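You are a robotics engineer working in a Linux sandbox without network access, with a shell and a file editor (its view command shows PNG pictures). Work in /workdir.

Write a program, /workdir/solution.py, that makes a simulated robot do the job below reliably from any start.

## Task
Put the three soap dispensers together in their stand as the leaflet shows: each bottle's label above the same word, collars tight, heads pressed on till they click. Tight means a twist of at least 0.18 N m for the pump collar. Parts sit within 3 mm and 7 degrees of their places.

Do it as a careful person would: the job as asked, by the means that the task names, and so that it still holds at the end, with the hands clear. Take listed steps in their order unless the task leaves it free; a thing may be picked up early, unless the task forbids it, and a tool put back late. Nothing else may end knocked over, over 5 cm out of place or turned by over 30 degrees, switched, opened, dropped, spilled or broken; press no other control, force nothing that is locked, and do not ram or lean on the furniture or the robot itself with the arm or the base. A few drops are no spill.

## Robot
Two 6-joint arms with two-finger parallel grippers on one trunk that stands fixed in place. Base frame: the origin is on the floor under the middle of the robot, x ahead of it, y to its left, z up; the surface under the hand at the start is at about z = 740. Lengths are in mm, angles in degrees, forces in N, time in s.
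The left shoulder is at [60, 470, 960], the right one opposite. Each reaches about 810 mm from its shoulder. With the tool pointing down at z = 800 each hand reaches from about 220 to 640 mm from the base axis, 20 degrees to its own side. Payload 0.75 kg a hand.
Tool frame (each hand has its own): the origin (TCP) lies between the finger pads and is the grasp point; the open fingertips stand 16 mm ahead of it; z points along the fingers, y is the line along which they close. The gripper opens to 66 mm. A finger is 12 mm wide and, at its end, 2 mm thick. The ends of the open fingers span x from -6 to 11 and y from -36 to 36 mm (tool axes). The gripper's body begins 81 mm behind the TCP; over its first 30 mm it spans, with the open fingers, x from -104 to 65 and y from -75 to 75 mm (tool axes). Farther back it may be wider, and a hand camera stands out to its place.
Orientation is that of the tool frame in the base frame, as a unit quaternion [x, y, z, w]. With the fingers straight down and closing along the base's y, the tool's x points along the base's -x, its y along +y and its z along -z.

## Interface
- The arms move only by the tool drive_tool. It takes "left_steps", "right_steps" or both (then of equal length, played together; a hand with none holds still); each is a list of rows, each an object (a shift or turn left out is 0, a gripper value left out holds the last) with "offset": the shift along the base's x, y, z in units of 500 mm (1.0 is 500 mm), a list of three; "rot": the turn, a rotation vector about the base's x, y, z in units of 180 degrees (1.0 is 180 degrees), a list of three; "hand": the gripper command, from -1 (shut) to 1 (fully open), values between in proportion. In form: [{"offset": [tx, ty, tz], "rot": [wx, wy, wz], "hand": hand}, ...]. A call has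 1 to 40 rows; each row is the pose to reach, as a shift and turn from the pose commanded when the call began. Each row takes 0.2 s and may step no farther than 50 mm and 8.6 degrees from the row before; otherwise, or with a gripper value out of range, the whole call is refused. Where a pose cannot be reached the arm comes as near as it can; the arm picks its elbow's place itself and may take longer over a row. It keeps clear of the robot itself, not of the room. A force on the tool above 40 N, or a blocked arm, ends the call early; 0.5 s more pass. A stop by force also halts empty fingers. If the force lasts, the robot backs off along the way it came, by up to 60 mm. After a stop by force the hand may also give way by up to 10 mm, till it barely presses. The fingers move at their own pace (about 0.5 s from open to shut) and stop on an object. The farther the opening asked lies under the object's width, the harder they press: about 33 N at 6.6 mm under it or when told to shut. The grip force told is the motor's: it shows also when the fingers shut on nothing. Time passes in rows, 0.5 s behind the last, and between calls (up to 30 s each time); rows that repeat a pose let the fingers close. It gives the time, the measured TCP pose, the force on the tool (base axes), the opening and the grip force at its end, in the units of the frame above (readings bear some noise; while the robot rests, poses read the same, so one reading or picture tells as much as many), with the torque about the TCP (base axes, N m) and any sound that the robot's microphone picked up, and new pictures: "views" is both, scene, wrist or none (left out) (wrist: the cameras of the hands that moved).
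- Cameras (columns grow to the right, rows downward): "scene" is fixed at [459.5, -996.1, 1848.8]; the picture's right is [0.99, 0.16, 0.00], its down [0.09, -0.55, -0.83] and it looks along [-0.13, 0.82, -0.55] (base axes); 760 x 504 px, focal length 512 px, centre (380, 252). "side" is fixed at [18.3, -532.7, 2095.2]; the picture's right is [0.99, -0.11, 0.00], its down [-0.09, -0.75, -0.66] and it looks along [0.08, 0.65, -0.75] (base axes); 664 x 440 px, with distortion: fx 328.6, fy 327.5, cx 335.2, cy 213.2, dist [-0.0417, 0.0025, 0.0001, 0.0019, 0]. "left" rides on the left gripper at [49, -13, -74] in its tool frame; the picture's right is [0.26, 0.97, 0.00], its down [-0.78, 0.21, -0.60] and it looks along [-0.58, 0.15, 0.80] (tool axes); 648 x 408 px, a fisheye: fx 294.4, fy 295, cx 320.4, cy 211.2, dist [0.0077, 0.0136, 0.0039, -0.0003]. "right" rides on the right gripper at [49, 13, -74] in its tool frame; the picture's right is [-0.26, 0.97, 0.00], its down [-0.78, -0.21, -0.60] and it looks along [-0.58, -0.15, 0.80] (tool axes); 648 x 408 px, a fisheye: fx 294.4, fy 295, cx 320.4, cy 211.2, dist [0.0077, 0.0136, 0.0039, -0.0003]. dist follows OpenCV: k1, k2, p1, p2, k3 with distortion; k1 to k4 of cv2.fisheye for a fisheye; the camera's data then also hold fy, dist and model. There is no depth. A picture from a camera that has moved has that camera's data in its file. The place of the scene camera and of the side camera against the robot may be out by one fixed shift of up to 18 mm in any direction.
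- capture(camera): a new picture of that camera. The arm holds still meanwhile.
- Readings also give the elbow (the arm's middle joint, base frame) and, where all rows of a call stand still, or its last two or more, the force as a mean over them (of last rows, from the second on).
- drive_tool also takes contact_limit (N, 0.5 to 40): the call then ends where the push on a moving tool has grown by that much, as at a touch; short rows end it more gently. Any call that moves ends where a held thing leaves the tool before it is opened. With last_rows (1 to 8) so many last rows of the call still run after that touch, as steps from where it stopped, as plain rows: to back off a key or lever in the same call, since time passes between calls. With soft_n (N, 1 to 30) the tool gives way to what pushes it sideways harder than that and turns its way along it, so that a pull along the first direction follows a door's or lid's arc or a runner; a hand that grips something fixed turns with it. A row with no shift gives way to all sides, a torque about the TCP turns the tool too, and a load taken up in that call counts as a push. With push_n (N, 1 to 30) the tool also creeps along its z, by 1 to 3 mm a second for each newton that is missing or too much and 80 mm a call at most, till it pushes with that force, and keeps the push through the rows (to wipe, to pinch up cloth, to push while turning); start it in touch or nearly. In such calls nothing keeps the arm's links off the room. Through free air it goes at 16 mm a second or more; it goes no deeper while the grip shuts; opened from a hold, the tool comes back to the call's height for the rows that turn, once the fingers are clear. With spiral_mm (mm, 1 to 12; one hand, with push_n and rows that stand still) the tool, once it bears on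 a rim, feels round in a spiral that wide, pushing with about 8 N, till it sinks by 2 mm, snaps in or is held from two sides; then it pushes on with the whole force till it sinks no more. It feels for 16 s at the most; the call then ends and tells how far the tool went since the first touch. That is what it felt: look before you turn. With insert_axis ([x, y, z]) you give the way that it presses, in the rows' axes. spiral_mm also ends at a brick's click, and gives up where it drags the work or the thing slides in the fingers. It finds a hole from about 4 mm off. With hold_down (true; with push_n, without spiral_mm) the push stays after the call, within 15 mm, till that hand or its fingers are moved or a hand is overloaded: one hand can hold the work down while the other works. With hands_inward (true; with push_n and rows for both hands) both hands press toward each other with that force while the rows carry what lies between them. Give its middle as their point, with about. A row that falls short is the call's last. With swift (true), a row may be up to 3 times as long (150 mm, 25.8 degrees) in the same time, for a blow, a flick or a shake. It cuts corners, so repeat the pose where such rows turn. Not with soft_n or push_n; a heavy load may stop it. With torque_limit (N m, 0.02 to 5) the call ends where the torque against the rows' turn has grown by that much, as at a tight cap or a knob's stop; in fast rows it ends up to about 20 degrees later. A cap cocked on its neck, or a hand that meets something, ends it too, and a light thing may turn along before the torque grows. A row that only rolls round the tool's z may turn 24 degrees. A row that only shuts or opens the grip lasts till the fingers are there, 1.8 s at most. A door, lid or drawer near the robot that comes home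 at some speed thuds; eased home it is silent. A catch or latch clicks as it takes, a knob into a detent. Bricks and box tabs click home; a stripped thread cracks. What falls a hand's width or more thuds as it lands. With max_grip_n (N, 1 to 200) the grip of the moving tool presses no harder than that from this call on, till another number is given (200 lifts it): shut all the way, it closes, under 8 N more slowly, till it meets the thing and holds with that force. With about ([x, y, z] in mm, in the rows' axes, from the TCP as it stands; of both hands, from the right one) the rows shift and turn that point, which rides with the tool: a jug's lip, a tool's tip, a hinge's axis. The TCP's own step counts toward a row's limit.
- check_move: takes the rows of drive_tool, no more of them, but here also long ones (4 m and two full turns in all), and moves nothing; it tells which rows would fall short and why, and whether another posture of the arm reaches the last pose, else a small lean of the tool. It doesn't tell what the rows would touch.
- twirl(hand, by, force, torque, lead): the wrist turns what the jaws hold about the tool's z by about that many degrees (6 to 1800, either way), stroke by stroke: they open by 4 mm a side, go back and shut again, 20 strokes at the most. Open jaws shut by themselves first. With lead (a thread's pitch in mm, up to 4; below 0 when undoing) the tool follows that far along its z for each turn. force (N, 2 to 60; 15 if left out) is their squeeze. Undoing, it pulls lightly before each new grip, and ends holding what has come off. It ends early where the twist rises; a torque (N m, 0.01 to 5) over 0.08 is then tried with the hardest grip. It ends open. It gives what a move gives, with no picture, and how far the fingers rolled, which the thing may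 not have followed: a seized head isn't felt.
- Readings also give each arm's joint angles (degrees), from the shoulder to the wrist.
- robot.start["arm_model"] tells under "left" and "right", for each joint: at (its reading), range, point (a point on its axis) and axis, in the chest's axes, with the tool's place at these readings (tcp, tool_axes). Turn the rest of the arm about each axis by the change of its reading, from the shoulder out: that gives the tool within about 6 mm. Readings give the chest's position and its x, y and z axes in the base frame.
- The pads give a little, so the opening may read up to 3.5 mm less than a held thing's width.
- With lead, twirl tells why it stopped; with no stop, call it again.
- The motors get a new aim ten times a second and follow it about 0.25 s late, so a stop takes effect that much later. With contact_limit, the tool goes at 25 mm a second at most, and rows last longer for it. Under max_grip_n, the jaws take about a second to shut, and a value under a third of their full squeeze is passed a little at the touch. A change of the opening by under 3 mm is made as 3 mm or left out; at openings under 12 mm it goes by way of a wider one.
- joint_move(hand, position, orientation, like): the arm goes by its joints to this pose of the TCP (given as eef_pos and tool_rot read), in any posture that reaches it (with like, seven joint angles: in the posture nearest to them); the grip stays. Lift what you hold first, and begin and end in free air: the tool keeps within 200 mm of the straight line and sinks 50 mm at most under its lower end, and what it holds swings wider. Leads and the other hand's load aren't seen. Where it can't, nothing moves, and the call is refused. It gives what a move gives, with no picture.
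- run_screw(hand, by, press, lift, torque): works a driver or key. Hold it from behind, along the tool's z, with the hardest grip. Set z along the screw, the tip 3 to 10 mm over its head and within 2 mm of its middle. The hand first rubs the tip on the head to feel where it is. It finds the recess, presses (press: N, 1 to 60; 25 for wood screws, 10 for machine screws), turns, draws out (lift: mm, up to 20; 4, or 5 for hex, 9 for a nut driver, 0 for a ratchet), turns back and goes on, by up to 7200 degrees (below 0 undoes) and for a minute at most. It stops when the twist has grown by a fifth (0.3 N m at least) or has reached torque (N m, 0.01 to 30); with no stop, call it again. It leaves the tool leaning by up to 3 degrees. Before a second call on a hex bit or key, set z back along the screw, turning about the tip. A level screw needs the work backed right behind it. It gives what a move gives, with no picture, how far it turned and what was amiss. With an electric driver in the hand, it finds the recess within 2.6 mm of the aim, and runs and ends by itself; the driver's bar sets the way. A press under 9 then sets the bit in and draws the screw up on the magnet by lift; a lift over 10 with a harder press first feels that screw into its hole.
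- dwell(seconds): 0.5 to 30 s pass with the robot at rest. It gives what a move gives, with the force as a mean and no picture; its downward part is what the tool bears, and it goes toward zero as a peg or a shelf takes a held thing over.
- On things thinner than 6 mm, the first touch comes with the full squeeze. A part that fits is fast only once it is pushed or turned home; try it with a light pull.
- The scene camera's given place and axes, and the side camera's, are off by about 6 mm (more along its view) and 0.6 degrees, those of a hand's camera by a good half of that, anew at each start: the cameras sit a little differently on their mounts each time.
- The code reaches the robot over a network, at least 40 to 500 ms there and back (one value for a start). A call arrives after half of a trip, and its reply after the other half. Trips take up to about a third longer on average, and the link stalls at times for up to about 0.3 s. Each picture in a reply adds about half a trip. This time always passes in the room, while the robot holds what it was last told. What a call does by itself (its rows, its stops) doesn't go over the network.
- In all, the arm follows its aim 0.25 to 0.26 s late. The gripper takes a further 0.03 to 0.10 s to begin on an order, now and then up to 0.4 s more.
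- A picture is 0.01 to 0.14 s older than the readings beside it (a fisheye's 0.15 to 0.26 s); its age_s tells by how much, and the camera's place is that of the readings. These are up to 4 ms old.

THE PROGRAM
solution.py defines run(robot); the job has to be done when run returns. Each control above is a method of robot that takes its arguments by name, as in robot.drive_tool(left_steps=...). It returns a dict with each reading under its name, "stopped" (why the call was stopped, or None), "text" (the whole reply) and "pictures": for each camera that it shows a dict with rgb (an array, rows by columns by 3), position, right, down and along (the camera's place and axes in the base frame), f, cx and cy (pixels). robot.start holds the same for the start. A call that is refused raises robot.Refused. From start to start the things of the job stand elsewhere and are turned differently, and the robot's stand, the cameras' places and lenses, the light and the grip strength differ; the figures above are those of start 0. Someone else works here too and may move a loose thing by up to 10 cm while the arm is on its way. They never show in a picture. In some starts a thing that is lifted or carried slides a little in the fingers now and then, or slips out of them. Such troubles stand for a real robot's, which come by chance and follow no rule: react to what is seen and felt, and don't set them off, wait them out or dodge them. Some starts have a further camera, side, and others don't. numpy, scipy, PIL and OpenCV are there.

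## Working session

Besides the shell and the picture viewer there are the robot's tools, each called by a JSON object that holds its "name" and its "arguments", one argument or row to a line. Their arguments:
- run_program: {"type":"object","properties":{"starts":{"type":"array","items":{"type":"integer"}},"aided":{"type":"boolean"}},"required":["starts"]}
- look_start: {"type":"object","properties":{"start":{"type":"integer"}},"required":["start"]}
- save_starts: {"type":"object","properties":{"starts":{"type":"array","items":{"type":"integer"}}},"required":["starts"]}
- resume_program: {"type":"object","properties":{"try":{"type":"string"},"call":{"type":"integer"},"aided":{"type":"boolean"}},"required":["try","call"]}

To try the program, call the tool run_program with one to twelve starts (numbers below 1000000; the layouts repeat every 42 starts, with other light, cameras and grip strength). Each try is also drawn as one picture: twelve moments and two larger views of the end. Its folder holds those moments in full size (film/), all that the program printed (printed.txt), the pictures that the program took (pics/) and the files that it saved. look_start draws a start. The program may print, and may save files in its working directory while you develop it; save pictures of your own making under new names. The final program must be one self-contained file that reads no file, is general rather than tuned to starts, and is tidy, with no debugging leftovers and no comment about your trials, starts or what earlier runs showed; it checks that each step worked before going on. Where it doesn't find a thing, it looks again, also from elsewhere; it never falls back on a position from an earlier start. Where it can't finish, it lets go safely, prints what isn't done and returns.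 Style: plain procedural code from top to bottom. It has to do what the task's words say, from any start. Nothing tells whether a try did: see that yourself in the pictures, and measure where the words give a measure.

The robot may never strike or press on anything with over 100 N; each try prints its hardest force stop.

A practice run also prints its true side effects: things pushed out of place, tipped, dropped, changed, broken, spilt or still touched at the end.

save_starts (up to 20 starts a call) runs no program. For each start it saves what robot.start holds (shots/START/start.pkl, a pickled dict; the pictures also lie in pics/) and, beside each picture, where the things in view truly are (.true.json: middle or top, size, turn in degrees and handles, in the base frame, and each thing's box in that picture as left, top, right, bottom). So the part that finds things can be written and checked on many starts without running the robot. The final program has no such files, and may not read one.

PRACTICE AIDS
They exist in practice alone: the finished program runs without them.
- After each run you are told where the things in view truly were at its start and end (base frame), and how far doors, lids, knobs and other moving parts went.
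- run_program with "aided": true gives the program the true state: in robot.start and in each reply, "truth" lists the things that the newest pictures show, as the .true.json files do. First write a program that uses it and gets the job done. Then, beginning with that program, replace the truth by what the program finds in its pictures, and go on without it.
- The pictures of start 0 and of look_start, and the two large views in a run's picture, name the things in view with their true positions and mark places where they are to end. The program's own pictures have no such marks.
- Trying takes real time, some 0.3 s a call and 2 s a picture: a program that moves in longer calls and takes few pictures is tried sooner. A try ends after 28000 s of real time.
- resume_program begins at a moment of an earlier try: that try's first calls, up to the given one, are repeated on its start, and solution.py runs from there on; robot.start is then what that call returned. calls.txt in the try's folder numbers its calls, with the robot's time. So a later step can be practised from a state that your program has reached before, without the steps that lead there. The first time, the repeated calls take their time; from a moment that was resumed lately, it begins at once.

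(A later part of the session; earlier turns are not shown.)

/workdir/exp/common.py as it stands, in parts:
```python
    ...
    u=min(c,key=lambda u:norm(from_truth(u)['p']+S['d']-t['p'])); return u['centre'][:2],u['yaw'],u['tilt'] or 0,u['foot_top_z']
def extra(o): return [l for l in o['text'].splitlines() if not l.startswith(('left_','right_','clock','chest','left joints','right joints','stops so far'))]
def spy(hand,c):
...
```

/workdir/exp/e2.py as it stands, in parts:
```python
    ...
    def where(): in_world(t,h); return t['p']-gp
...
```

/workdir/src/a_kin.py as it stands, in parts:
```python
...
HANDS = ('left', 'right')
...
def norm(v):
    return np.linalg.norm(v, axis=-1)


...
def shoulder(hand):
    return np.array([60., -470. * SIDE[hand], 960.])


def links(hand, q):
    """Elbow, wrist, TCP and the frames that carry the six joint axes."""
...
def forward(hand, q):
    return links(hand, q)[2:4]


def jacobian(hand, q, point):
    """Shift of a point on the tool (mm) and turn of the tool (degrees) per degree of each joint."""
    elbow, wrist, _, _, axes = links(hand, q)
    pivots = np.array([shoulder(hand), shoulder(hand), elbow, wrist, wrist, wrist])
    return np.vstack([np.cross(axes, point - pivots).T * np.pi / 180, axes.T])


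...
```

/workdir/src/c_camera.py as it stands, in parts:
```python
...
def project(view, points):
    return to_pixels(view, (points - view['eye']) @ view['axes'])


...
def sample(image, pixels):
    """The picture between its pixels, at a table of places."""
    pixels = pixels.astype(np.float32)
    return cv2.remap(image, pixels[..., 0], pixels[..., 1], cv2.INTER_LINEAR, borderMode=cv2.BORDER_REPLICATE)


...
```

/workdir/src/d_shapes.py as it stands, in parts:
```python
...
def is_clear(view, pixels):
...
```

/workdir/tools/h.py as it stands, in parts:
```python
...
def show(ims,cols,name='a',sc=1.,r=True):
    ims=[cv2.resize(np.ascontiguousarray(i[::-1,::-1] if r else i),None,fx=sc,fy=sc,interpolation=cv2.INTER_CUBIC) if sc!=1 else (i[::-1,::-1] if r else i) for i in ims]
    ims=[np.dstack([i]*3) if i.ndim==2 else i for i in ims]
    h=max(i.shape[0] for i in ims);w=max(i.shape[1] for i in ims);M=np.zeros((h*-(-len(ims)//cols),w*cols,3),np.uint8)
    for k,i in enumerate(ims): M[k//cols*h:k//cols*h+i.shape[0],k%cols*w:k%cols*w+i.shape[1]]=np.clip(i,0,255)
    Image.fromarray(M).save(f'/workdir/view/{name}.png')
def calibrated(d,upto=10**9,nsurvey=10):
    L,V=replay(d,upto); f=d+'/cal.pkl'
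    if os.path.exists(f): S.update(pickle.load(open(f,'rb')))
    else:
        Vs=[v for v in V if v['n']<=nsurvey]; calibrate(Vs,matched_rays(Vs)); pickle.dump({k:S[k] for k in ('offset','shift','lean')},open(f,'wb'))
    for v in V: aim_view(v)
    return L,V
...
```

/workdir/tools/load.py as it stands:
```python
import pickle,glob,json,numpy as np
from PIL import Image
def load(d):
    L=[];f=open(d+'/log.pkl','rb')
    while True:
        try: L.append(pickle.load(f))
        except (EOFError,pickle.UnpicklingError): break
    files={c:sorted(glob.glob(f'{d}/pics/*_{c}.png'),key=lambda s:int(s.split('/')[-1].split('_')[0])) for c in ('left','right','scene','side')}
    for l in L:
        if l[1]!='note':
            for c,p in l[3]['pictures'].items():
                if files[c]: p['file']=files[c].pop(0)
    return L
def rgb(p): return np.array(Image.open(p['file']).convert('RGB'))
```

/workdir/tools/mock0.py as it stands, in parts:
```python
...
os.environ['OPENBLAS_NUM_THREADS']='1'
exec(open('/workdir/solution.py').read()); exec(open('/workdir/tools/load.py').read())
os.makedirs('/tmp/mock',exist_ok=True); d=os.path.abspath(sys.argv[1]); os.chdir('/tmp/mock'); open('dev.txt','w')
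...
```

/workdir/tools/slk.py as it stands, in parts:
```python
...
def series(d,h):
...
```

```bash
cd /workdir; cat > /tmp/a.py <<'E'
__name__='x'
exec(open('/workdir/tools/slk.py').read())
import scipy.sparse as sp
rows=[]; segs={}
for d in sorted(glob.glob('runs/01[123]*')):
  for h in HANDS:
    X=series(d,h); seg=0; last=None
    for x in X:
        P=x['path']
        if x['fresh']: seg=int(x['n']>0); last=x['q']; continue
        dP=np.diff(P,axis=0); run=np.zeros(6); way=np.zeros(6)
        for st in dP:
            mv=abs(st)>1e-3; run=np.where(st*way<0,0,run)+abs(st); way=np.where(mv,np.sign(st),way)
        x.update(way=way*(run>np.array([1,3,2,1,1,1])),seg=segs.setdefault((d,h),len(segs)) if seg==0 else -1,h=h,d=d,count=len(dP),run=run*way)
        if abs(x['slack']).max()<3.5 and abs(x['tau'][1])<4.5 and abs(x['tau'][2])<2.6: rows.append(x)
print(len(rows),len(segs))
def feats(x,j):
    q=x['q']; e,w,p,R,ax=links(x['h'],q); s=shoulder(x['h']); r=norm((w-s)[:2])/500-.8; z=(w-s)[2]/300-.3
    return [x['way'][j],1,r,z,x['way'][j]*r,(x['grip']>1)*(x['open']>45)]
nf=6; A=[];b=[];J_=[]
for x in rows:
    q=x['q']; p,R=forward(x['h'],q); Ji=np.linalg.inv(jacobian(x['h'],q,p)); D=np.c_[Ji[:,:3],Ji[:,3:]@R]
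    for j in range(6):
        if x['way'][j]==0: continue
        a=np.zeros(6*nf+6*len(segs)); a[j*nf:(j+1)*nf]=feats(x,j)
        if x['seg']>=0: a[6*nf+6*x['seg']:6*nf+6*x['seg']+6]=-D[j]
        A.append(a); b.append(x['slack'][j]); J_.append(j)
A=np.array(A);b=np.array(b);J_=np.array(J_); w=np.ones(len(b)); pri=np.r_[np.full(6*nf,1e-3),np.tile([.003]*3+[.05]*3,len(segs))]
for it in range(8):
    c=np.linalg.solve(A.T@(A*w[:,None])+np.diag(pri),A.T@(w*b)); e=b-A@c; w=1/(1+(e/.3)**2)
print('way const r z way*r load')
for j in range(6): print(j,c[j*nf:(j+1)*nf],'res %.2f %.2f'%(1.48*np.median(abs(e[J_==j])),e[J_==j].std()),(J_==j).sum())
print(c[6*nf:].reshape(-1,6)[:12])
E
python /tmp/a.py
```

```text
1819 40
way const r z way*r load
0 [ 0.11  0.02 -0.05  0.03 -0.04  0.01] res 0.12 0.15 563
1 [ 0.66 -0.49 -1.61 -0.47  0.9  -0.02] res 0.17 0.25 737
2 [ 0.37 -0.42 -0.06  0.62 -0.09  0.03] res 0.24 0.45 884
3 [ 0.11  0.01  0.02  0.01  0.1  -0.01] res 0.17 0.33 550
4 [ 0.18 -0.35  0.26 -0.22 -0.24 -0.01] res 0.24 0.39 1133
5 [ 0.21 -0.17 -0.17  0.15  0.05  0.11] res 0.26 0.49 871
[[ 1.68 -0.65  4.6   0.34 -1.08  0.18]
 [ 0.79  1.12  7.46 -1.07 -0.84 -0.07]
 [ 1.   -0.75  4.32  0.96 -0.51  0.08]
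 [ 0.91  1.65  6.6  -0.9  -0.69 -0.2 ]
 [ 0.8  -0.2   2.91  0.73 -0.78  0.08]
 [ 0.18  1.41  7.31 -1.02 -0.49 -0.27]
 [ 0.54 -0.01  3.16  0.22 -1.01  0.12]
 [ 1.18  1.83  7.11 -1.08 -0.62 -0.21]
 [ 1.24 -1.08  3.79  0.53 -0.89  0.18]
 [ 1.97  1.71  5.76 -1.02 -0.76 -0.02]
 [ 0.64 -0.28  4.17  0.88 -0.7   0.24]
 [ 0.36  0.39  5.3  -0.97 -0.53 -0.17]]
```

```bash
cd /workdir; python - <<'E'
s=open('/tmp/a.py').read()
a=s.index('def feats'); b=s.index('nf=6')
s=s[:a]+'''def feats(x,j):
    q=x['q']; h=x['h']; e,w,p,R,ax=links(h,q); s=shoulder(h); piv=[s,s,e,w,w,w][j]
    lev=lambda P: np.cross(ax[j],P-piv)[2]/500
    if MODE==0: return [x['way'][j],1,lev(w),lev(p)-lev(w),lev(p+200*R[:,0])-lev(p),lev(e)*(j<2),x['way'][j]*abs(lev(w-.0*(p-w))+.3*(lev(p)-lev(w))),lev(p)*(x['grip']>1)*(x['open']>45)]
    if MODE==1: return [x['way'][j],0,lev(w),lev(p)-lev(w),lev(p+200*R[:,0])-lev(p),0,x['way'][j]*abs(lev(w)),0]
MODE=int(sys.argv[1])
'''+s[b:].replace('nf=6','nf=8').replace('[:12]','[:4]')
s+='''
for j in (1,2,4):
    ids=[(x['d'][5:],x['h'][0]) for x in rows if x['way'][j]!=0]; ee=e[J_==j]; W=np.array([x['way'][j] for x in rows if x['way'][j]!=0]); C=np.array([x['count'] for x in rows if x['way'][j]!=0])
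    print(j,'by way',[(k,round(np.median(ee[W==k]),2),round(ee[W==k].std(),2)) for k in (1,-1)],'by count',[(lo,round(np.median((ee*W)[(C>=lo)&(C<hi)]),2),round(ee[(C>=lo)&(C<hi)].std(),2)) for lo,hi in((1,3),(3,6),(6,10),(10,50))])
    U=[u for u in sorted(set(ids)) if ids.count(u)>25]; print('  friction by run',np.array([np.median((ee*W)[[i==u for i in ids]]) for u in U]))
'''
open('tools/slkfit.py','w').write(s)
E
python tools/slkfit.py 0; python tools/slkfit.py 1
```

```text
1819 40
way const r z way*r load
0 [0.12 0.02 0.   0.   0.   0.   0.   0.  ] res 0.12 0.15 563
1 [-0.11  0.87  2.39 -0.01  0.06 -1.    0.95  0.01] res 0.18 0.28 737
2 [ 0.32 -0.86 -1.09  0.38  0.1   0.    0.04  0.05] res 0.24 0.44 884
3 [ 0.07  0.01  0.    1.44  0.1   0.    2.2  -0.15] res 0.15 0.32 550
4 [ 0.15 -0.24  0.    0.39 -0.    0.   -0.11 -3.24] res 0.23 0.40 1133
5 [ 0.21 -0.12  0.    0.    0.86  0.   -0.    0.  ] res 0.26 0.49 871
[[ 1.28 -0.53  5.73  0.34 -1.05  0.16]
 [ 0.55  0.9   8.63 -1.09 -0.86 -0.07]
 [ 0.48 -0.55  5.64  0.96 -0.52  0.08]
 [ 0.6   1.43  7.56 -0.9  -0.65 -0.17]]
1 by way [(1, np.float64(-0.01), np.float64(0.33)), (-1, np.float64(-0.0), np.float64(0.23))] by count [(1, np.float64(nan), np.float64(nan)), (3, np.float64(0.04), np.float64(0.25)), (6, np.float64(-0.04), np.float64(0.39)), (10, np.float64(-0.01), np.float64(0.25))]
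  friction by run [ 0.04 -0.01  0.05  0.    0.07 -0.02  0.03  0.03  0.05  0.01]
2 by way [(1, np.float64(0.0), np.float64(0.38)), (-1, np.float64(0.01), np.float64(0.53))] by count [(1, np.float64(-0.02), np.float64(0.43)), (3, np.float64(0.02), np.float64(0.53)), (6, np.float64(0.01), np.float64(0.46)), (10, np.float64(-0.0), np.float64(0.38))]
  friction by run [-0.07  0.12 -0.1  -0.01  0.   -0.12 -0.03  0.07  0.02  0.    0.   -0.05  0.02]
4 by way [(1, np.float64(-0.0), np.float64(0.44)), (-1, np.float64(-0.01), np.float64(0.38))] by count [(1, np.float64(0.02), np.float64(0.56)), (3, np.float64(0.02), np.float64(0.42)), (6, np.float64(0.01), np.float64(0.43)), (10, np.float64(-0.01), np.float64(0.3))]
  friction by run [-0.05 -0.07  0.07 -0.02  0.    0.02  0.    0.04 -0.01 -0.02  0.05  0.03 -0.02  0.08 -0.05  0.02]
1819 40
way const r z way*r load
0 [0.12 0.   0.   0.   0.   0.   0.   0.  ] res 0.12 0.15 563
1 [-0.1   0.    1.15 -0.01  0.19  0.    0.95  0.  ] res 0.18 0.29 737
2 [-0.18  0.    0.69  0.22  0.1   0.    0.91  0.  ] res 0.24 0.46 884
3 [0.1  0.   0.   1.36 0.08 0.   0.   0.  ] res 0.15 0.32 550
4 [ 0.16  0.    0.    0.53 -0.15  0.    0.    0.  ] res 0.23 0.42 1133
5 [0.2  0.   0.   0.   1.08 0.   0.   0.  ] res 0.25 0.49 871
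[[ 1.33 -0.44  6.89  0.33 -1.08  0.04]
 [ 0.57  0.76  9.76 -1.09 -0.89  0.08]
 [ 0.54 -0.55  6.78  0.96 -0.53 -0.04]
 [ 0.72  1.12  8.55 -0.87 -0.67 -0.07]]
1 by way [(1, np.float64(0.0), np.float64(0.34)), (-1, np.float64(0.0), np.float64(0.24))] by count [(1, np.float64(nan), np.float64(nan)), (3, np.float64(0.06), np.float64(0.26)), (6, np.float64(-0.0), np.float64(0.41)), (10, np.float64(-0.01), np.float64(0.25))]
  friction by run [ 0.04 -0.02  0.02  0.02  0.07 -0.01  0.07  0.03  0.04  0.02]
2 by way [(1, np.float64(0.0), np.float64(0.4)), (-1, np.float64(0.01), np.float64(0.56))] by count [(1, np.float64(-0.02), np.float64(0.44)), (3, np.float64(0.0), np.float64(0.57)), (6, np.float64(0.01), np.float64(0.49)), (10, np.float64(-0.0), np.float64(0.39))]
  friction by run [-0.09  0.08 -0.09 -0.03 -0.01 -0.13  0.01  0.06  0.04 -0.02  0.   -0.03  0.02]
4 by way [(1, np.float64(-0.02), np.float64(0.46)), (-1, np.float64(-0.03), np.float64(0.4))] by count [(1, np.float64(0.04), np.float64(0.6)), (3, np.float64(0.02), np.float64(0.45)), (6, np.float64(-0.0), np.float64(0.45)), (10, np.float64(-0.01), np.float64(0.31))]
  friction by run [-0.05 -0.09  0.01 -0.03  0.01  0.    0.02  0.01 -0.01 -0.    0.05  0.02 -0.03  0.07 -0.04 -0.  ]
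numpy/_core/fromnumeric.py:3860: RuntimeWarning: Mean of empty slice.
  return _methods._mean(a, axis=axis, dtype=dtype,
numpy/_core/_methods.py:144: RuntimeWarning: invalid value encountered in scalar divide
  ret = ret.dtype.type(ret / rcount)
numpy/_core/_methods.py:222: RuntimeWarning: Degrees of freedom <= 0 for slice
  ret = _var(a, axis=axis, dtype=dtype, out=out, ddof=ddof,
numpy/_core/_methods.py:180: RuntimeWarning: invalid value encountered in divide
  arrmean = um.true_divide(arrmean, div, out=arrmean,
numpy/_core/_methods.py:214: RuntimeWarning: invalid value encountered in scalar divide
  ret = ret.dtype.type(ret / rcount)
numpy/_core/fromnumeric.py:3860: RuntimeWarning: Mean of empty slice.
  return _methods._mean(a, axis=axis, dtype=dtype,
numpy/_core/_methods.py:144: RuntimeWarning: invalid value encountered in scalar divide
  ret = ret.dtype.type(ret / rcount)
numpy/_core/_methods.py:222: RuntimeWarning: Degrees of freedom <= 0 for slice
  ret = _var(a, axis=axis, dtype=dtype, out=out, ddof=ddof,
numpy/_core/_methods.py:180: RuntimeWarning: invalid value encountered in divide
  arrmean = um.true_divide(arrmean, div, out=arrmean,
numpy/_core/_methods.py:214: RuntimeWarning: invalid value encountered in scalar divide
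  ret = ret.dtype.type(ret / rcount)
```

```bash
cd /workdir; cat > /tmp/a.py <<'E'
exec(open('/workdir/tools/load.py').read())
import re,collections
C=collections.Counter(); ex={}
for d in sorted(glob.glob('runs/0*')):
    try: L=load(d)
    except Exception as e: continue
    for l in L:
        if l[1]=='note': continue
        for x in (l[3].get('text') or '').splitlines():
            if x.startswith(('left_','right_','clock','chest','left joints','right joints','stops so far')): continue
            k=re.sub(r'-?[\d.]+','#',x)[:260]; C[k]+=1; ex[k]=(d,l[0],l[1],{a:b for a,b in l[2].items() if 'steps' not in a})
for k,n in C.most_common(40): print(n,k,ex[k])
E
python /tmp/a.py | cut -c1-420; cat runs/010_start4/dev.txt | grep -i -E "drag|side|stand" | head -20; sed -n 1,52p exp/e1.py | grep -n -i -A12 "stand" | head -40
```

```text
18 stopped in row # (left hand): the force on the tool passed its limit at # N (the readings are from after the stop); the commanded pose is now the measured one ('runs/013_start96', 86, 'drive_tool', {})
16 the left tool went since the first touch: [#, #, #] ('runs/010_start4', 84, 'drive_tool', {'push_n': 8, 'spiral_mm': 3, 'insert_axis': [0, 0, -1], 'views': 'wrist'})
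10 stopped in row # (left hand): the torque grew by the amount asked; the commanded pose is now the measured one ('runs/013_start88', 86, 'drive_tool', {'torque_limit': 0.2, 'views': 'wrist'})
7 stopped in row # (left hand): it sank and bears again, or is held from two sides; the commanded pose is now the measured one ('runs/010_start4', 84, 'drive_tool', {'push_n': 8, 'spiral_mm': 3, 'insert_axis': [0, 0, -1], 'views': 'wrist'})
6 heard: snap ('runs/013_start88', 113, 'drive_tool', {'views': 'wrist'})
5 stopped in row # (left hand): the held thing left the tool; the commanded pose is now the measured one ('runs/012_start43', 113, 'drive_tool', {})
4 heard: thud ('runs/012_start85', 49, 'drive_tool', {})
4 fingers rolled: # ('runs/010_start4', 91, 'twirl', {'hand': 'left', 'by': 720, 'force': 15, 'torque': 0.3, 'lead': 3})
4 strokes: # ('runs/010_start4', 91, 'twirl', {'hand': 'left', 'by': 720, 'force': 15, 'torque': 0.3, 'lead': 3})
1 stopped in row # (right hand): the force on the tool passed its limit at # N (the readings are from after the stop); the commanded pose is now the measured one ('runs/009_start48', 78, 'drive_tool', {})
1 left hand out of reach, approached as far as the arm can: row # (row #: the arm would meet the robot's body; short by # mm and # degrees) ('runs/009_start57', 67, 'drive_tool', {'views': 'wrist'})
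1 stopped: the twist at the wrist rose to the torque asked for ('runs/010_start12', 84, 'twirl', {'hand': 'left', 'by': 720, 'force': 15, 'torque': 0.3, 'lead': 3})
1 stopped: the grip shut on nothing ('runs/010_start24', 80, 'twirl', {'hand': 'left', 'by': 720, 'force': 15, 'torque': 0.3, 'lead': 3})
1 stopped: the arm has no room for the strokes ('runs/010_start4', 91, 'twirl', {'hand': 'left', 'by': 720, 'force': 15, 'torque': 0.3, 'lead': 3})
20 98s target stand [ 0.52  0.79 -0.58] 0.66 42
26 114s SPIRAL bottle [ 0.75 -2.33  6.38] [10.2, -8.1, 6.1] ['the left tool went since the first touch: [0.6, 1.0, -17.6]', 'stopped in row 2 (left hand): it sank and bears again, or is held from two sides; the commanded pose is now the measured one'] (array([ 1.1,  2.3, -0.2]), 86.0, 1, [764.0, 871.0])
84 267s SPIRAL collar [-0.29  0.9   8.48] [-4.4, 2.5, 0.2] ['the left tool went since the first touch: [-1.4, 0.5, -5.7]', 'stopped in row 2 (left hand): it sank and bears again, or is held from two sides; the commanded pose is now the measured one'] (array([-0.2,  2.8,  5.4]), -46.0, 0, [868.0, 886.0])
36:    st=[t for t in T if 'stand' in t['name']][0]; c=np.array(st['centre'],float); best=None
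37-    for hh in HANDS:
38-        for sg in (1,-1):
39-            for yaw in (90,-90):
40-                for tilt in (0,10,20):
41-                    g=c+rot_z(st['yaw'])@[42.5*sg,0,-4]; R=tool_frame(st['yaw']+yaw,tilt)
42-                    if okay(hh,g,R) and clear(g,R,52,[st])>5 and (best is None or tilt<best[0]): best=tilt,hh,g,R
43-    if best is None: print('no grasp'); return
44-    _,h,g,R=best; park(OTHER[h]); set_gap(h,52); over(h,g+[0,0,50],R); slide(h,g,R,views='wrist'); o=set_gap(h,0); print('grip',opening(h),o[h+'_grip_force'])
45:    slide(h,g+[0,0,60],R,views='both'); print('lift',place_of(h)-g,opening(h),take(robot.dwell(seconds=1))[h+'_ft_force'],[t for t in robot.truth if 'stand' in t['name']])
46-    best=None
47-    for dx in range(-200,61,10):
48-        for dy in range(-100,101,10):
49-            cc=c+[dx,dy,0]; d=min((np.abs((np.array(t['centre'])-cc)@rot_z(st['yaw']))[:2]-[135,40]).max()-(50 if 'soap' in t['name'] else t['size'][0]*.6) for t in T if t is not st)
50-            if np.hypot(dx,dy)>65 and 310<cc[0]<c[0]+30 and okay(h,g+[dx,dy,0],R) and (best is None or d>best[0]): best=d,np.array([dx,dy,0.])
51-    print('to',best); d=best[1] if best[0]>0 else np.zeros(3)
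52-    slide(h,g+d+[0,0,60],R); slide(h,g+d-[0,0,2],R,speed=12); set_gap(h,52); up(h); park(h)
```

```bash
cd /workdir; cat > /tmp/a.py <<'E'
exec(open('/workdir/tools/h.py').read())
ims=[]
for d in ['009_start44','009_start57','009_start72','008_start17','008_start18','008_start36']:
    L,V=calibrated('runs/'+d,10 if d[:3]=='009' else 12,12)
    X,Y=np.meshgrid(np.arange(800,180,-2.),np.arange(880,-560,-2.),indexing='ij'); P=np.stack([X,Y,0*X+752],-1); A=[]
    for v in V:
        px=project(v,P); ok=is_clear(v,px)&(norm(P-v['eye'])<520)
        im=sample(v['rgb'],px).astype(np.float32); im[~ok]=np.nan; A.append(im)
    ims.append(np.nan_to_num(np.nanmedian(A,0))); print(d,len(V))
show(ims,2,r=False)
E
python /tmp/a.py 2>/dev/null
```

```text
009_start44 22
009_start57 22
009_start72 22
008_start17 22
008_start18 22
008_start36 22
```

View /workdir/view/a.png

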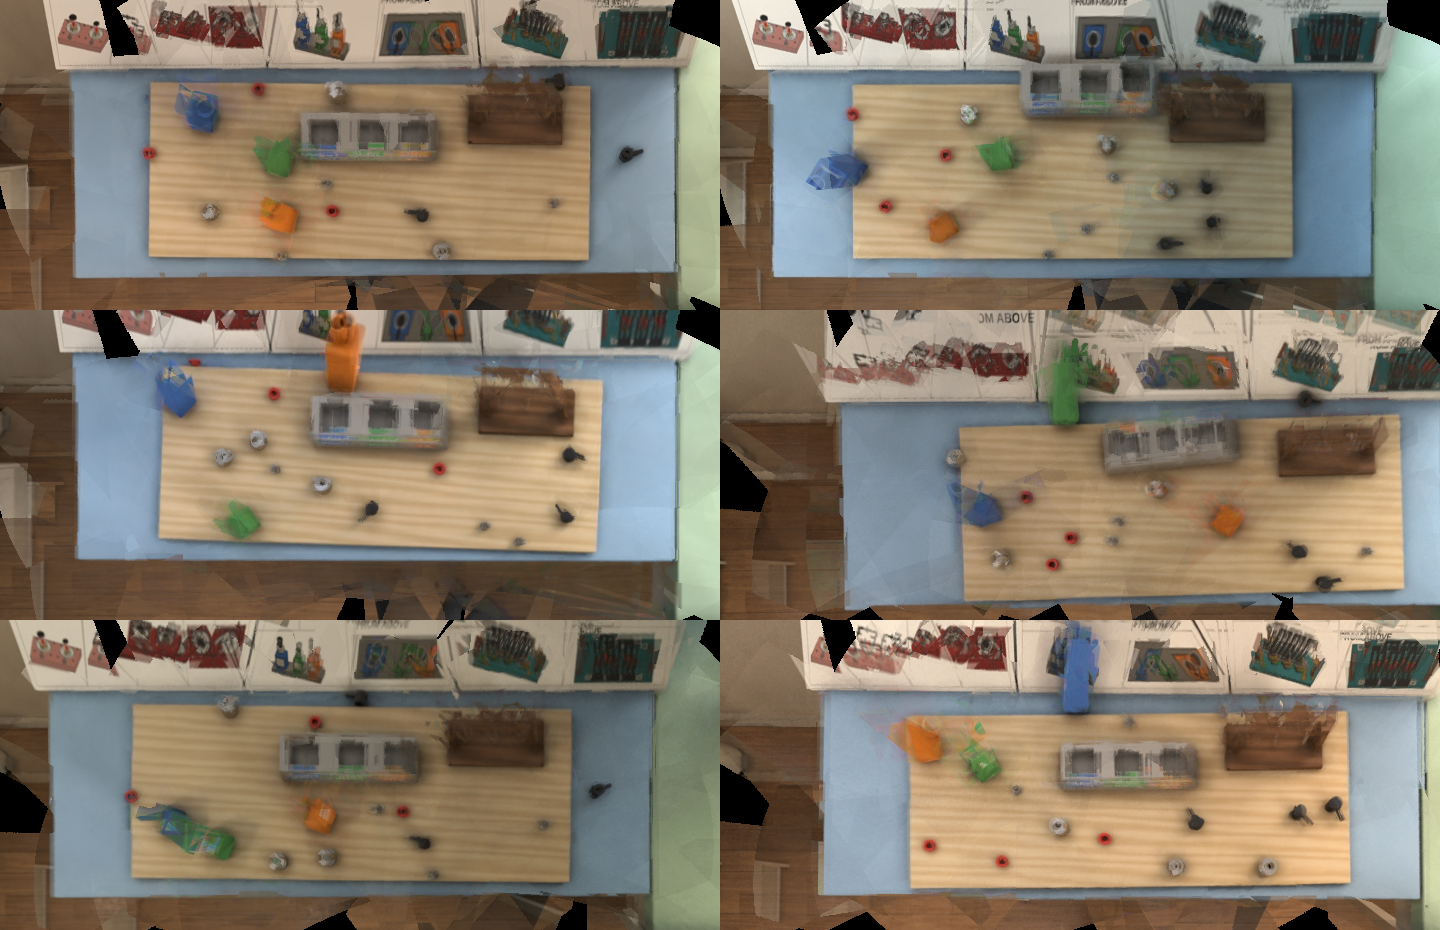

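```bash
cd /workdir; ls; ls src exp tools runs; wc -l src/* exp/* tools/*
```

```text
__pycache__
exp
pics
runs
shots
solution.py
src
start0
tools
view
exp:
common.py
e1.py
e2.py
e3.py
e4.py

runs:
002_start1
005_start0
006_start0
007_start0
007_start2
007_start3
008_start0
008_start1
008_start17
008_start18
008_start21
008_start28
008_start3
008_start32
008_start36
008_start37
008_start4
008_start5
009_start44
009_start48
009_start49
009_start50
009_start52
009_start53
009_start57
009_start64
009_start66
009_start72
010_start12
010_start24
010_start39
010_start4
011_start108
011_start43
011_start46
011_start54
011_start74
011_start81
012_start108
012_start116
012_start150
012_start43
012_start74
012_start85
013_start123
013_start165
013_start192
013_start234
013_start276
013_start318
013_start88
013_start96

src:
a_kin.py
b_motion.py
c_camera.py
d_shapes.py
e_room.py
f_plan.py

tools:
an1.py
an2.py
base0.py
build.sh
cal008.pkl
cal1.py
cal2.py
cal3.py
cam0.py
devlog.py
dims.py
fitk.py
h.py
kin.py
kin0.py
load.py
mock0.py
mont.py
servo.py
sfm.py
slk.py
slkfit.py
tab.py
tab2.py
tips.py
   105 src/a_kin.py
   181 src/b_motion.py
   156 src/c_camera.py
   186 src/d_shapes.py
   128 src/e_room.py
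    77 src/f_plan.py
    60 exp/common.py
    52 exp/e1.py
    72 exp/e2.py
    97 exp/e3.py
   104 exp/e4.py
    11 tools/an1.py
    17 tools/an2.py
    32 tools/base0.py
     3 tools/build.sh
    12 tools/cal008.pkl
    30 tools/cal1.py
    42 tools/cal2.py
    68 tools/cal3.py
    13 tools/cam0.py
    18 tools/devlog.py
    45 tools/dims.py
    47 tools/fitk.py
    60 tools/h.py
     9 tools/kin.py
    21 tools/kin0.py
    14 tools/load.py
    35 tools/mock0.py
    18 tools/mont.py
    18 tools/servo.py
    63 tools/sfm.py
    29 tools/slk.py
    41 tools/slkfit.py
    10 tools/tab.py
    12 tools/tab2.py
    17 tools/tips.py
  1903 total
```

```bash
cd /workdir; cat src/a_kin.py src/b_motion.py
```

```text
import numpy as np
import cv2
from scipy import ndimage
from scipy.spatial.transform import Rotation

cv2.setNumThreads(1)

# ---------------------------------------------------------------- arm geometry

HANDS = ('left', 'right')
SIDE = {'left': -1, 'right': 1}
OTHER = {'left': 'right', 'right': 'left'}
UP = np.array([0., 0., 1.])
DOWN = np.diag([-1., 1., -1.])
JOINT_LOW = np.array([-120, -95, 24, -165, 14, -168.])
JOINT_HIGH = np.array([120, 67, 165, 165, 121, 168.])
WRIST_TO_TCP = 199.75
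S = {}


class Trouble(Exception):
    pass


def unit(v):
    v = np.asarray(v, float)
    return v / (np.linalg.norm(v, axis=-1, keepdims=True) + 1e-12)


def norm(v):
    return np.linalg.norm(v, axis=-1)


def wrap(angle):
    return (angle + 180) % 360 - 180


def rot_z(angle):
    c, s = np.cos(np.radians(angle)), np.sin(np.radians(angle))
    return np.array([[c, -s, 0], [s, c, 0], [0, 0, 1]])


def rot_y(angle):
    c, s = np.cos(np.radians(angle)), np.sin(np.radians(angle))
    return np.array([[c, 0, s], [0, 1, 0], [-s, 0, c]])


def rot(vector):
    return cv2.Rodrigues(np.radians(np.asarray(vector, float)))[0]


def rotvec(R):
    return Rotation.from_matrix(R).as_rotvec(degrees=True)


def heading(v):
    return np.degrees(np.arctan2(v[1], v[0]))


def tool_frame(yaw, tilt=0.):
    """Fingers down; the camera looks toward yaw and the fingers lean that way by tilt."""
    return rot_z(yaw) @ rot_y(-tilt) @ DOWN


def shoulder(hand):
    return np.array([60., -470. * SIDE[hand], 960.])


def links(hand, q):
    """Elbow, wrist, TCP and the frames that carry the six joint axes."""
    s = SIDE[hand]
    R1 = rot_z(s * q[0])
    elbow = shoulder(hand) + R1 @ rot_y(q[1]) @ [60., 0., 300.]
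    R3 = R1 @ rot_y(q[1] + q[2])
    wrist = elbow + 300 * R3[:, 2]
    R4 = R3 @ rot_z(s * q[3])
    R6 = R4 @ rot_y(q[4]) @ rot_z(s * q[5])
    axes = np.array([s * UP, R1[:, 1], R1[:, 1], s * R3[:, 2], R4[:, 1], s * R6[:, 2]])
    return elbow, wrist, wrist + WRIST_TO_TCP * R6[:, 2], R6, axes


def forward(hand, q):
    return links(hand, q)[2:4]


def jacobian(hand, q, point):
    """Shift of a point on the tool (mm) and turn of the tool (degrees) per degree of each joint."""
    elbow, wrist, _, _, axes = links(hand, q)
    pivots = np.array([shoulder(hand), shoulder(hand), elbow, wrist, wrist, wrist])
    return np.vstack([np.cross(axes, point - pivots).T * np.pi / 180, axes.T])


def inverse(hand, p, R):
    s = SIDE[hand]
    w = p - WRIST_TO_TCP * R[:, 2] - shoulder(hand)
    upper, crank = np.hypot(60, 300), np.degrees(np.arctan2(60, 300))
    c = (w @ w - upper ** 2 - 300 ** 2) / (600 * upper)
    if abs(c) > 1:
        return None
    bend = np.arccos(c)
    lean = np.degrees(np.arctan2(np.hypot(w[0], w[1]), w[2]) - np.arctan2(300 * np.sin(bend), upper + 300 * c))
    M = (rot_z(heading(w)) @ rot_y(lean + np.degrees(bend))).T @ R
    return np.array([s * heading(w), lean - crank, np.degrees(bend) + crank, s * heading(M[:, 2]),
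                     np.degrees(np.arccos(np.clip(M[2, 2], -1, 1))), s * heading([-M[2, 0], M[2, 1]])])



# ---------------------------------------------------------------- moving the arms

SLACK = np.array([.1, .8, .42, .1, .12, .1])
GIVE = np.array([.18, .18, .16, .55, .55, .55])
TIP = np.array([3., 0., 16.])


def take(reply):
    """Keep a reply's readings and hand pictures."""
    S['reply'] = reply
    for hand in HANDS:
        R = Rotation.from_quat(reply[hand + '_tool_rot']).as_matrix()
        q = inverse(hand, np.array(reply[hand + '_eef_pos']), R)
        if q is not None:
            S['q'][hand] = q
        if hand in reply.get('pictures', {}):
            keep_view(hand, reply['pictures'][hand])
    return reply


def pose(hand):
    return forward(hand, S['q'][hand] + S['offset'][hand])


def place_of(hand, point=TIP):
    p, R = pose(hand)
    return p + R @ point


def opening(hand):
    return S['reply'][hand + '_opening']


def joints_for(hand, p, R, point=TIP, margin=0.):
    """Joint readings that bring a point of the tool to p, or None where the arm can't."""
    q = inverse(hand, p - R @ point, R)
    if q is None:
        return None
    q = q - S['offset'][hand]
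    return q if np.all((q > JOINT_LOW + margin) & (q < JOINT_HIGH - margin)) else None


def play(aims, gaps, **options):
    """Send commanded postures as rows, with an opening for each row (None holds it)."""
    for hand, postures in aims.items():
        p0, R0 = forward(hand, S['q'][hand] + S['slack'][hand])
        options[hand + '_steps'] = rows = []
        for q, gap in zip(postures, gaps):
            p, R = forward(hand, q)
            rows.append({'offset': ((p - p0) / 500).tolist(), 'rot': (rotvec(R @ R0.T) / 180).tolist()})
            if gap is not None:
                rows[-1]['hand'] = float(np.clip(gap / 33 - 1, -1, 1))
    reply = take(S['robot'].drive_tool(**options))
    for hand, postures in aims.items():
        S['slack'][hand] = np.zeros(6) if reply['stopped'] else postures[-1] - S['q'][hand]
    return reply


def drive(paths, gap=None, bearing=False, late=False, **options):
    """Play joint paths, leading each joint by its dead band.

    Bearing: the tool may end against something. Late: the fingers move only at the end."""
    count = max(len(path) for path in paths.values())
    aims, ways = {}, {}
    for hand, path in paths.items():
        last, slack = S['q'][hand], S['slack'][hand]
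        way, run, aims[hand] = np.zeros(6), np.zeros(6), []
        for q in list(path) + [path[-1]] * (count - len(path)):
            step = q - last
            moved = abs(step) > 1e-3
            run = np.where(step * way < 0, 0, run) + abs(step)
            way = np.where(moved, np.sign(step), way)
            most = np.minimum(12 * abs(step), 1.2)
            slack = np.where(moved, slack + np.clip(SLACK * way - slack, -most, most), slack)
            aims[hand].append(q + slack)
            last = q
        ways[hand] = way * (run > 1.5)
    reply = play(aims, [None if late else gap] * (count - 1) + [gap], **options)
    for hand, way in ways.items():
        if not bearing and not reply['stopped']:
            low, high = SLACK * np.where(way > 0, .3, -1.2), SLACK * np.where(way < 0, -.3, 1.2)
            S['slack'][hand] = np.clip(S['slack'][hand], low, high)
    return reply


def paced(hand, joints_at, speed):
    """Rows along a way (share 0 to 1) that start and end gently and keep within a row's limits."""
    for count in range(1, 39):
        share = np.arange(count + 1) / count
        share = share - .75 * np.sin(2 * np.pi * share) / (2 * np.pi)
        path = [joints_at(s) for s in share]
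        if any(q is None for q in path):
            return None
        frames = [forward(hand, q) for q in path]
        if all(norm(a[0] - b[0]) < speed and norm(rotvec(a[1] @ b[1].T)) < 7 for a, b in zip(frames, frames[1:])):
            return path[1:]
    return []


def swing_path(hand, goal, speed):
    """By the joints, but with the fingertips never under the lower end."""
    start = S['q'][hand]
    heights = [forward(hand, q)[0][2] for q in (start, goal)]

    def joints_at(share):
        q = start + share * (goal - start)
        p, R = forward(hand, q)
        level = inverse(hand, p + UP * max(0, np.interp(share, [0, 1], heights) - p[2]), R)
        return q if level is None else level
    return paced(hand, joints_at, speed)


def swing(goals, speed=38, **options):
    paths = {hand: swing_path(hand, q, speed) for hand, q in goals.items()}
    if not all(paths.values()):
        swing({hand: (S['q'][hand] + q) / 2 for hand, q in goals.items()}, speed)
        return swing(goals, speed, **options)
    return drive({hand: path + path[-1:] for hand, path in paths.items()}, **options)


def line_path(hand, p, R, point, speed):
    p0, R0 = place_of(hand, point), pose(hand)[1]
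    turn = rotvec(R @ R0.T)
    return paced(hand, lambda s: joints_for(hand, p0 + s * (p - p0), rot(s * turn) @ R0, point, -6), speed)


def slide(hand, p, R, point=TIP, speed=25, **options):
    """A point of the tool goes straight to p."""
    path = line_path(hand, p, R, point, speed)
    if not path:
        raise Trouble('the %s arm has no straight way there' % hand)
    return drive({hand: path + path[-1:]}, **options)


def settle(hand, p, R, point=TIP, across=.7, along=1.5, tries=5):
    """Small corrections. The shoulder sticks and jumps, so the other joints make them where they can."""
    for _ in range(tries):
        here, now = place_of(hand, point), pose(hand)[1]
        miss, turn = p - here, rotvec(R @ now.T)
        if norm(miss[:2]) < across and abs(miss[2]) < along and norm(turn) < 1.8:
            return True
        weight = np.array([2 / across, 2 / across, 2 / along, 1, 1, 1])
        J = jacobian(hand, S['q'][hand] + S['offset'][hand], here) * weight[:, None]
        wanted, best = np.r_[miss, turn] * weight, None
        for held, cost in (([], 4.), ([1], 1.), ([1, 2], 0.)):
            free = J.copy()
            free[:, held] = 0
            step = np.linalg.solve(free.T @ free + .05 * np.eye(6), free.T @ wanted)
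            cost += norm(free @ step - wanted) ** 2
            if best is None or cost < best[0]:
                best = cost, step
        drive({hand: [S['q'][hand] + np.clip(best[1], -1.5, 1.5)] * 2})
    return norm((p - place_of(hand, point))[:2]) < across


def hold_still(hand, gap=None, **options):
    """Take all strain out of the arm; then open or shut the fingers."""
    slack = S['slack'][hand]
    eased = np.linspace(slack, np.clip(slack, -SLACK, SLACK), 2 + int(abs(slack).max() / 2))[1:]
    strained = abs(slack - eased[-1]).max() > .3
    postures = list(S['q'][hand] + eased) + [S['q'][hand] + eased[-1]] * (1 + strained)
    return play({hand: postures}, [None] * (len(postures) - 1) + [gap], **options)


def bear_down(hand, force, point, depth=0., **options):
    """Press a point of the tool straight down: each joint is led by as much as it gives under that force."""
    here, R = place_of(hand, point), pose(hand)[1]
    q = joints_for(hand, here - depth * UP, R, point, -20)
    torque = -force * np.degrees(jacobian(hand, q + S['offset'][hand], here)[2]) / 1000
    goal = q + GIVE * torque + SLACK * np.clip(torque, -1, 1)
    postures = np.linspace(S['q'][hand] + S['slack'][hand], goal, 2 + int(force / 6))[1:]
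    return play({hand: [*postures, goal]}, [None] * (len(postures) + 1), **options)


def roll(hand, angle, step=22, **options):
    """Turn the last joint alone, clockwise as the tool looks."""
    start, count = S['q'][hand] + S['slack'][hand], int(abs(angle) / step) + 1
    postures = np.linspace(start, start + [0, 0, 0, 0, 0, SIDE[hand] * angle], count + 1)[1:]
    return play({hand: postures}, [None] * count, **options)
```

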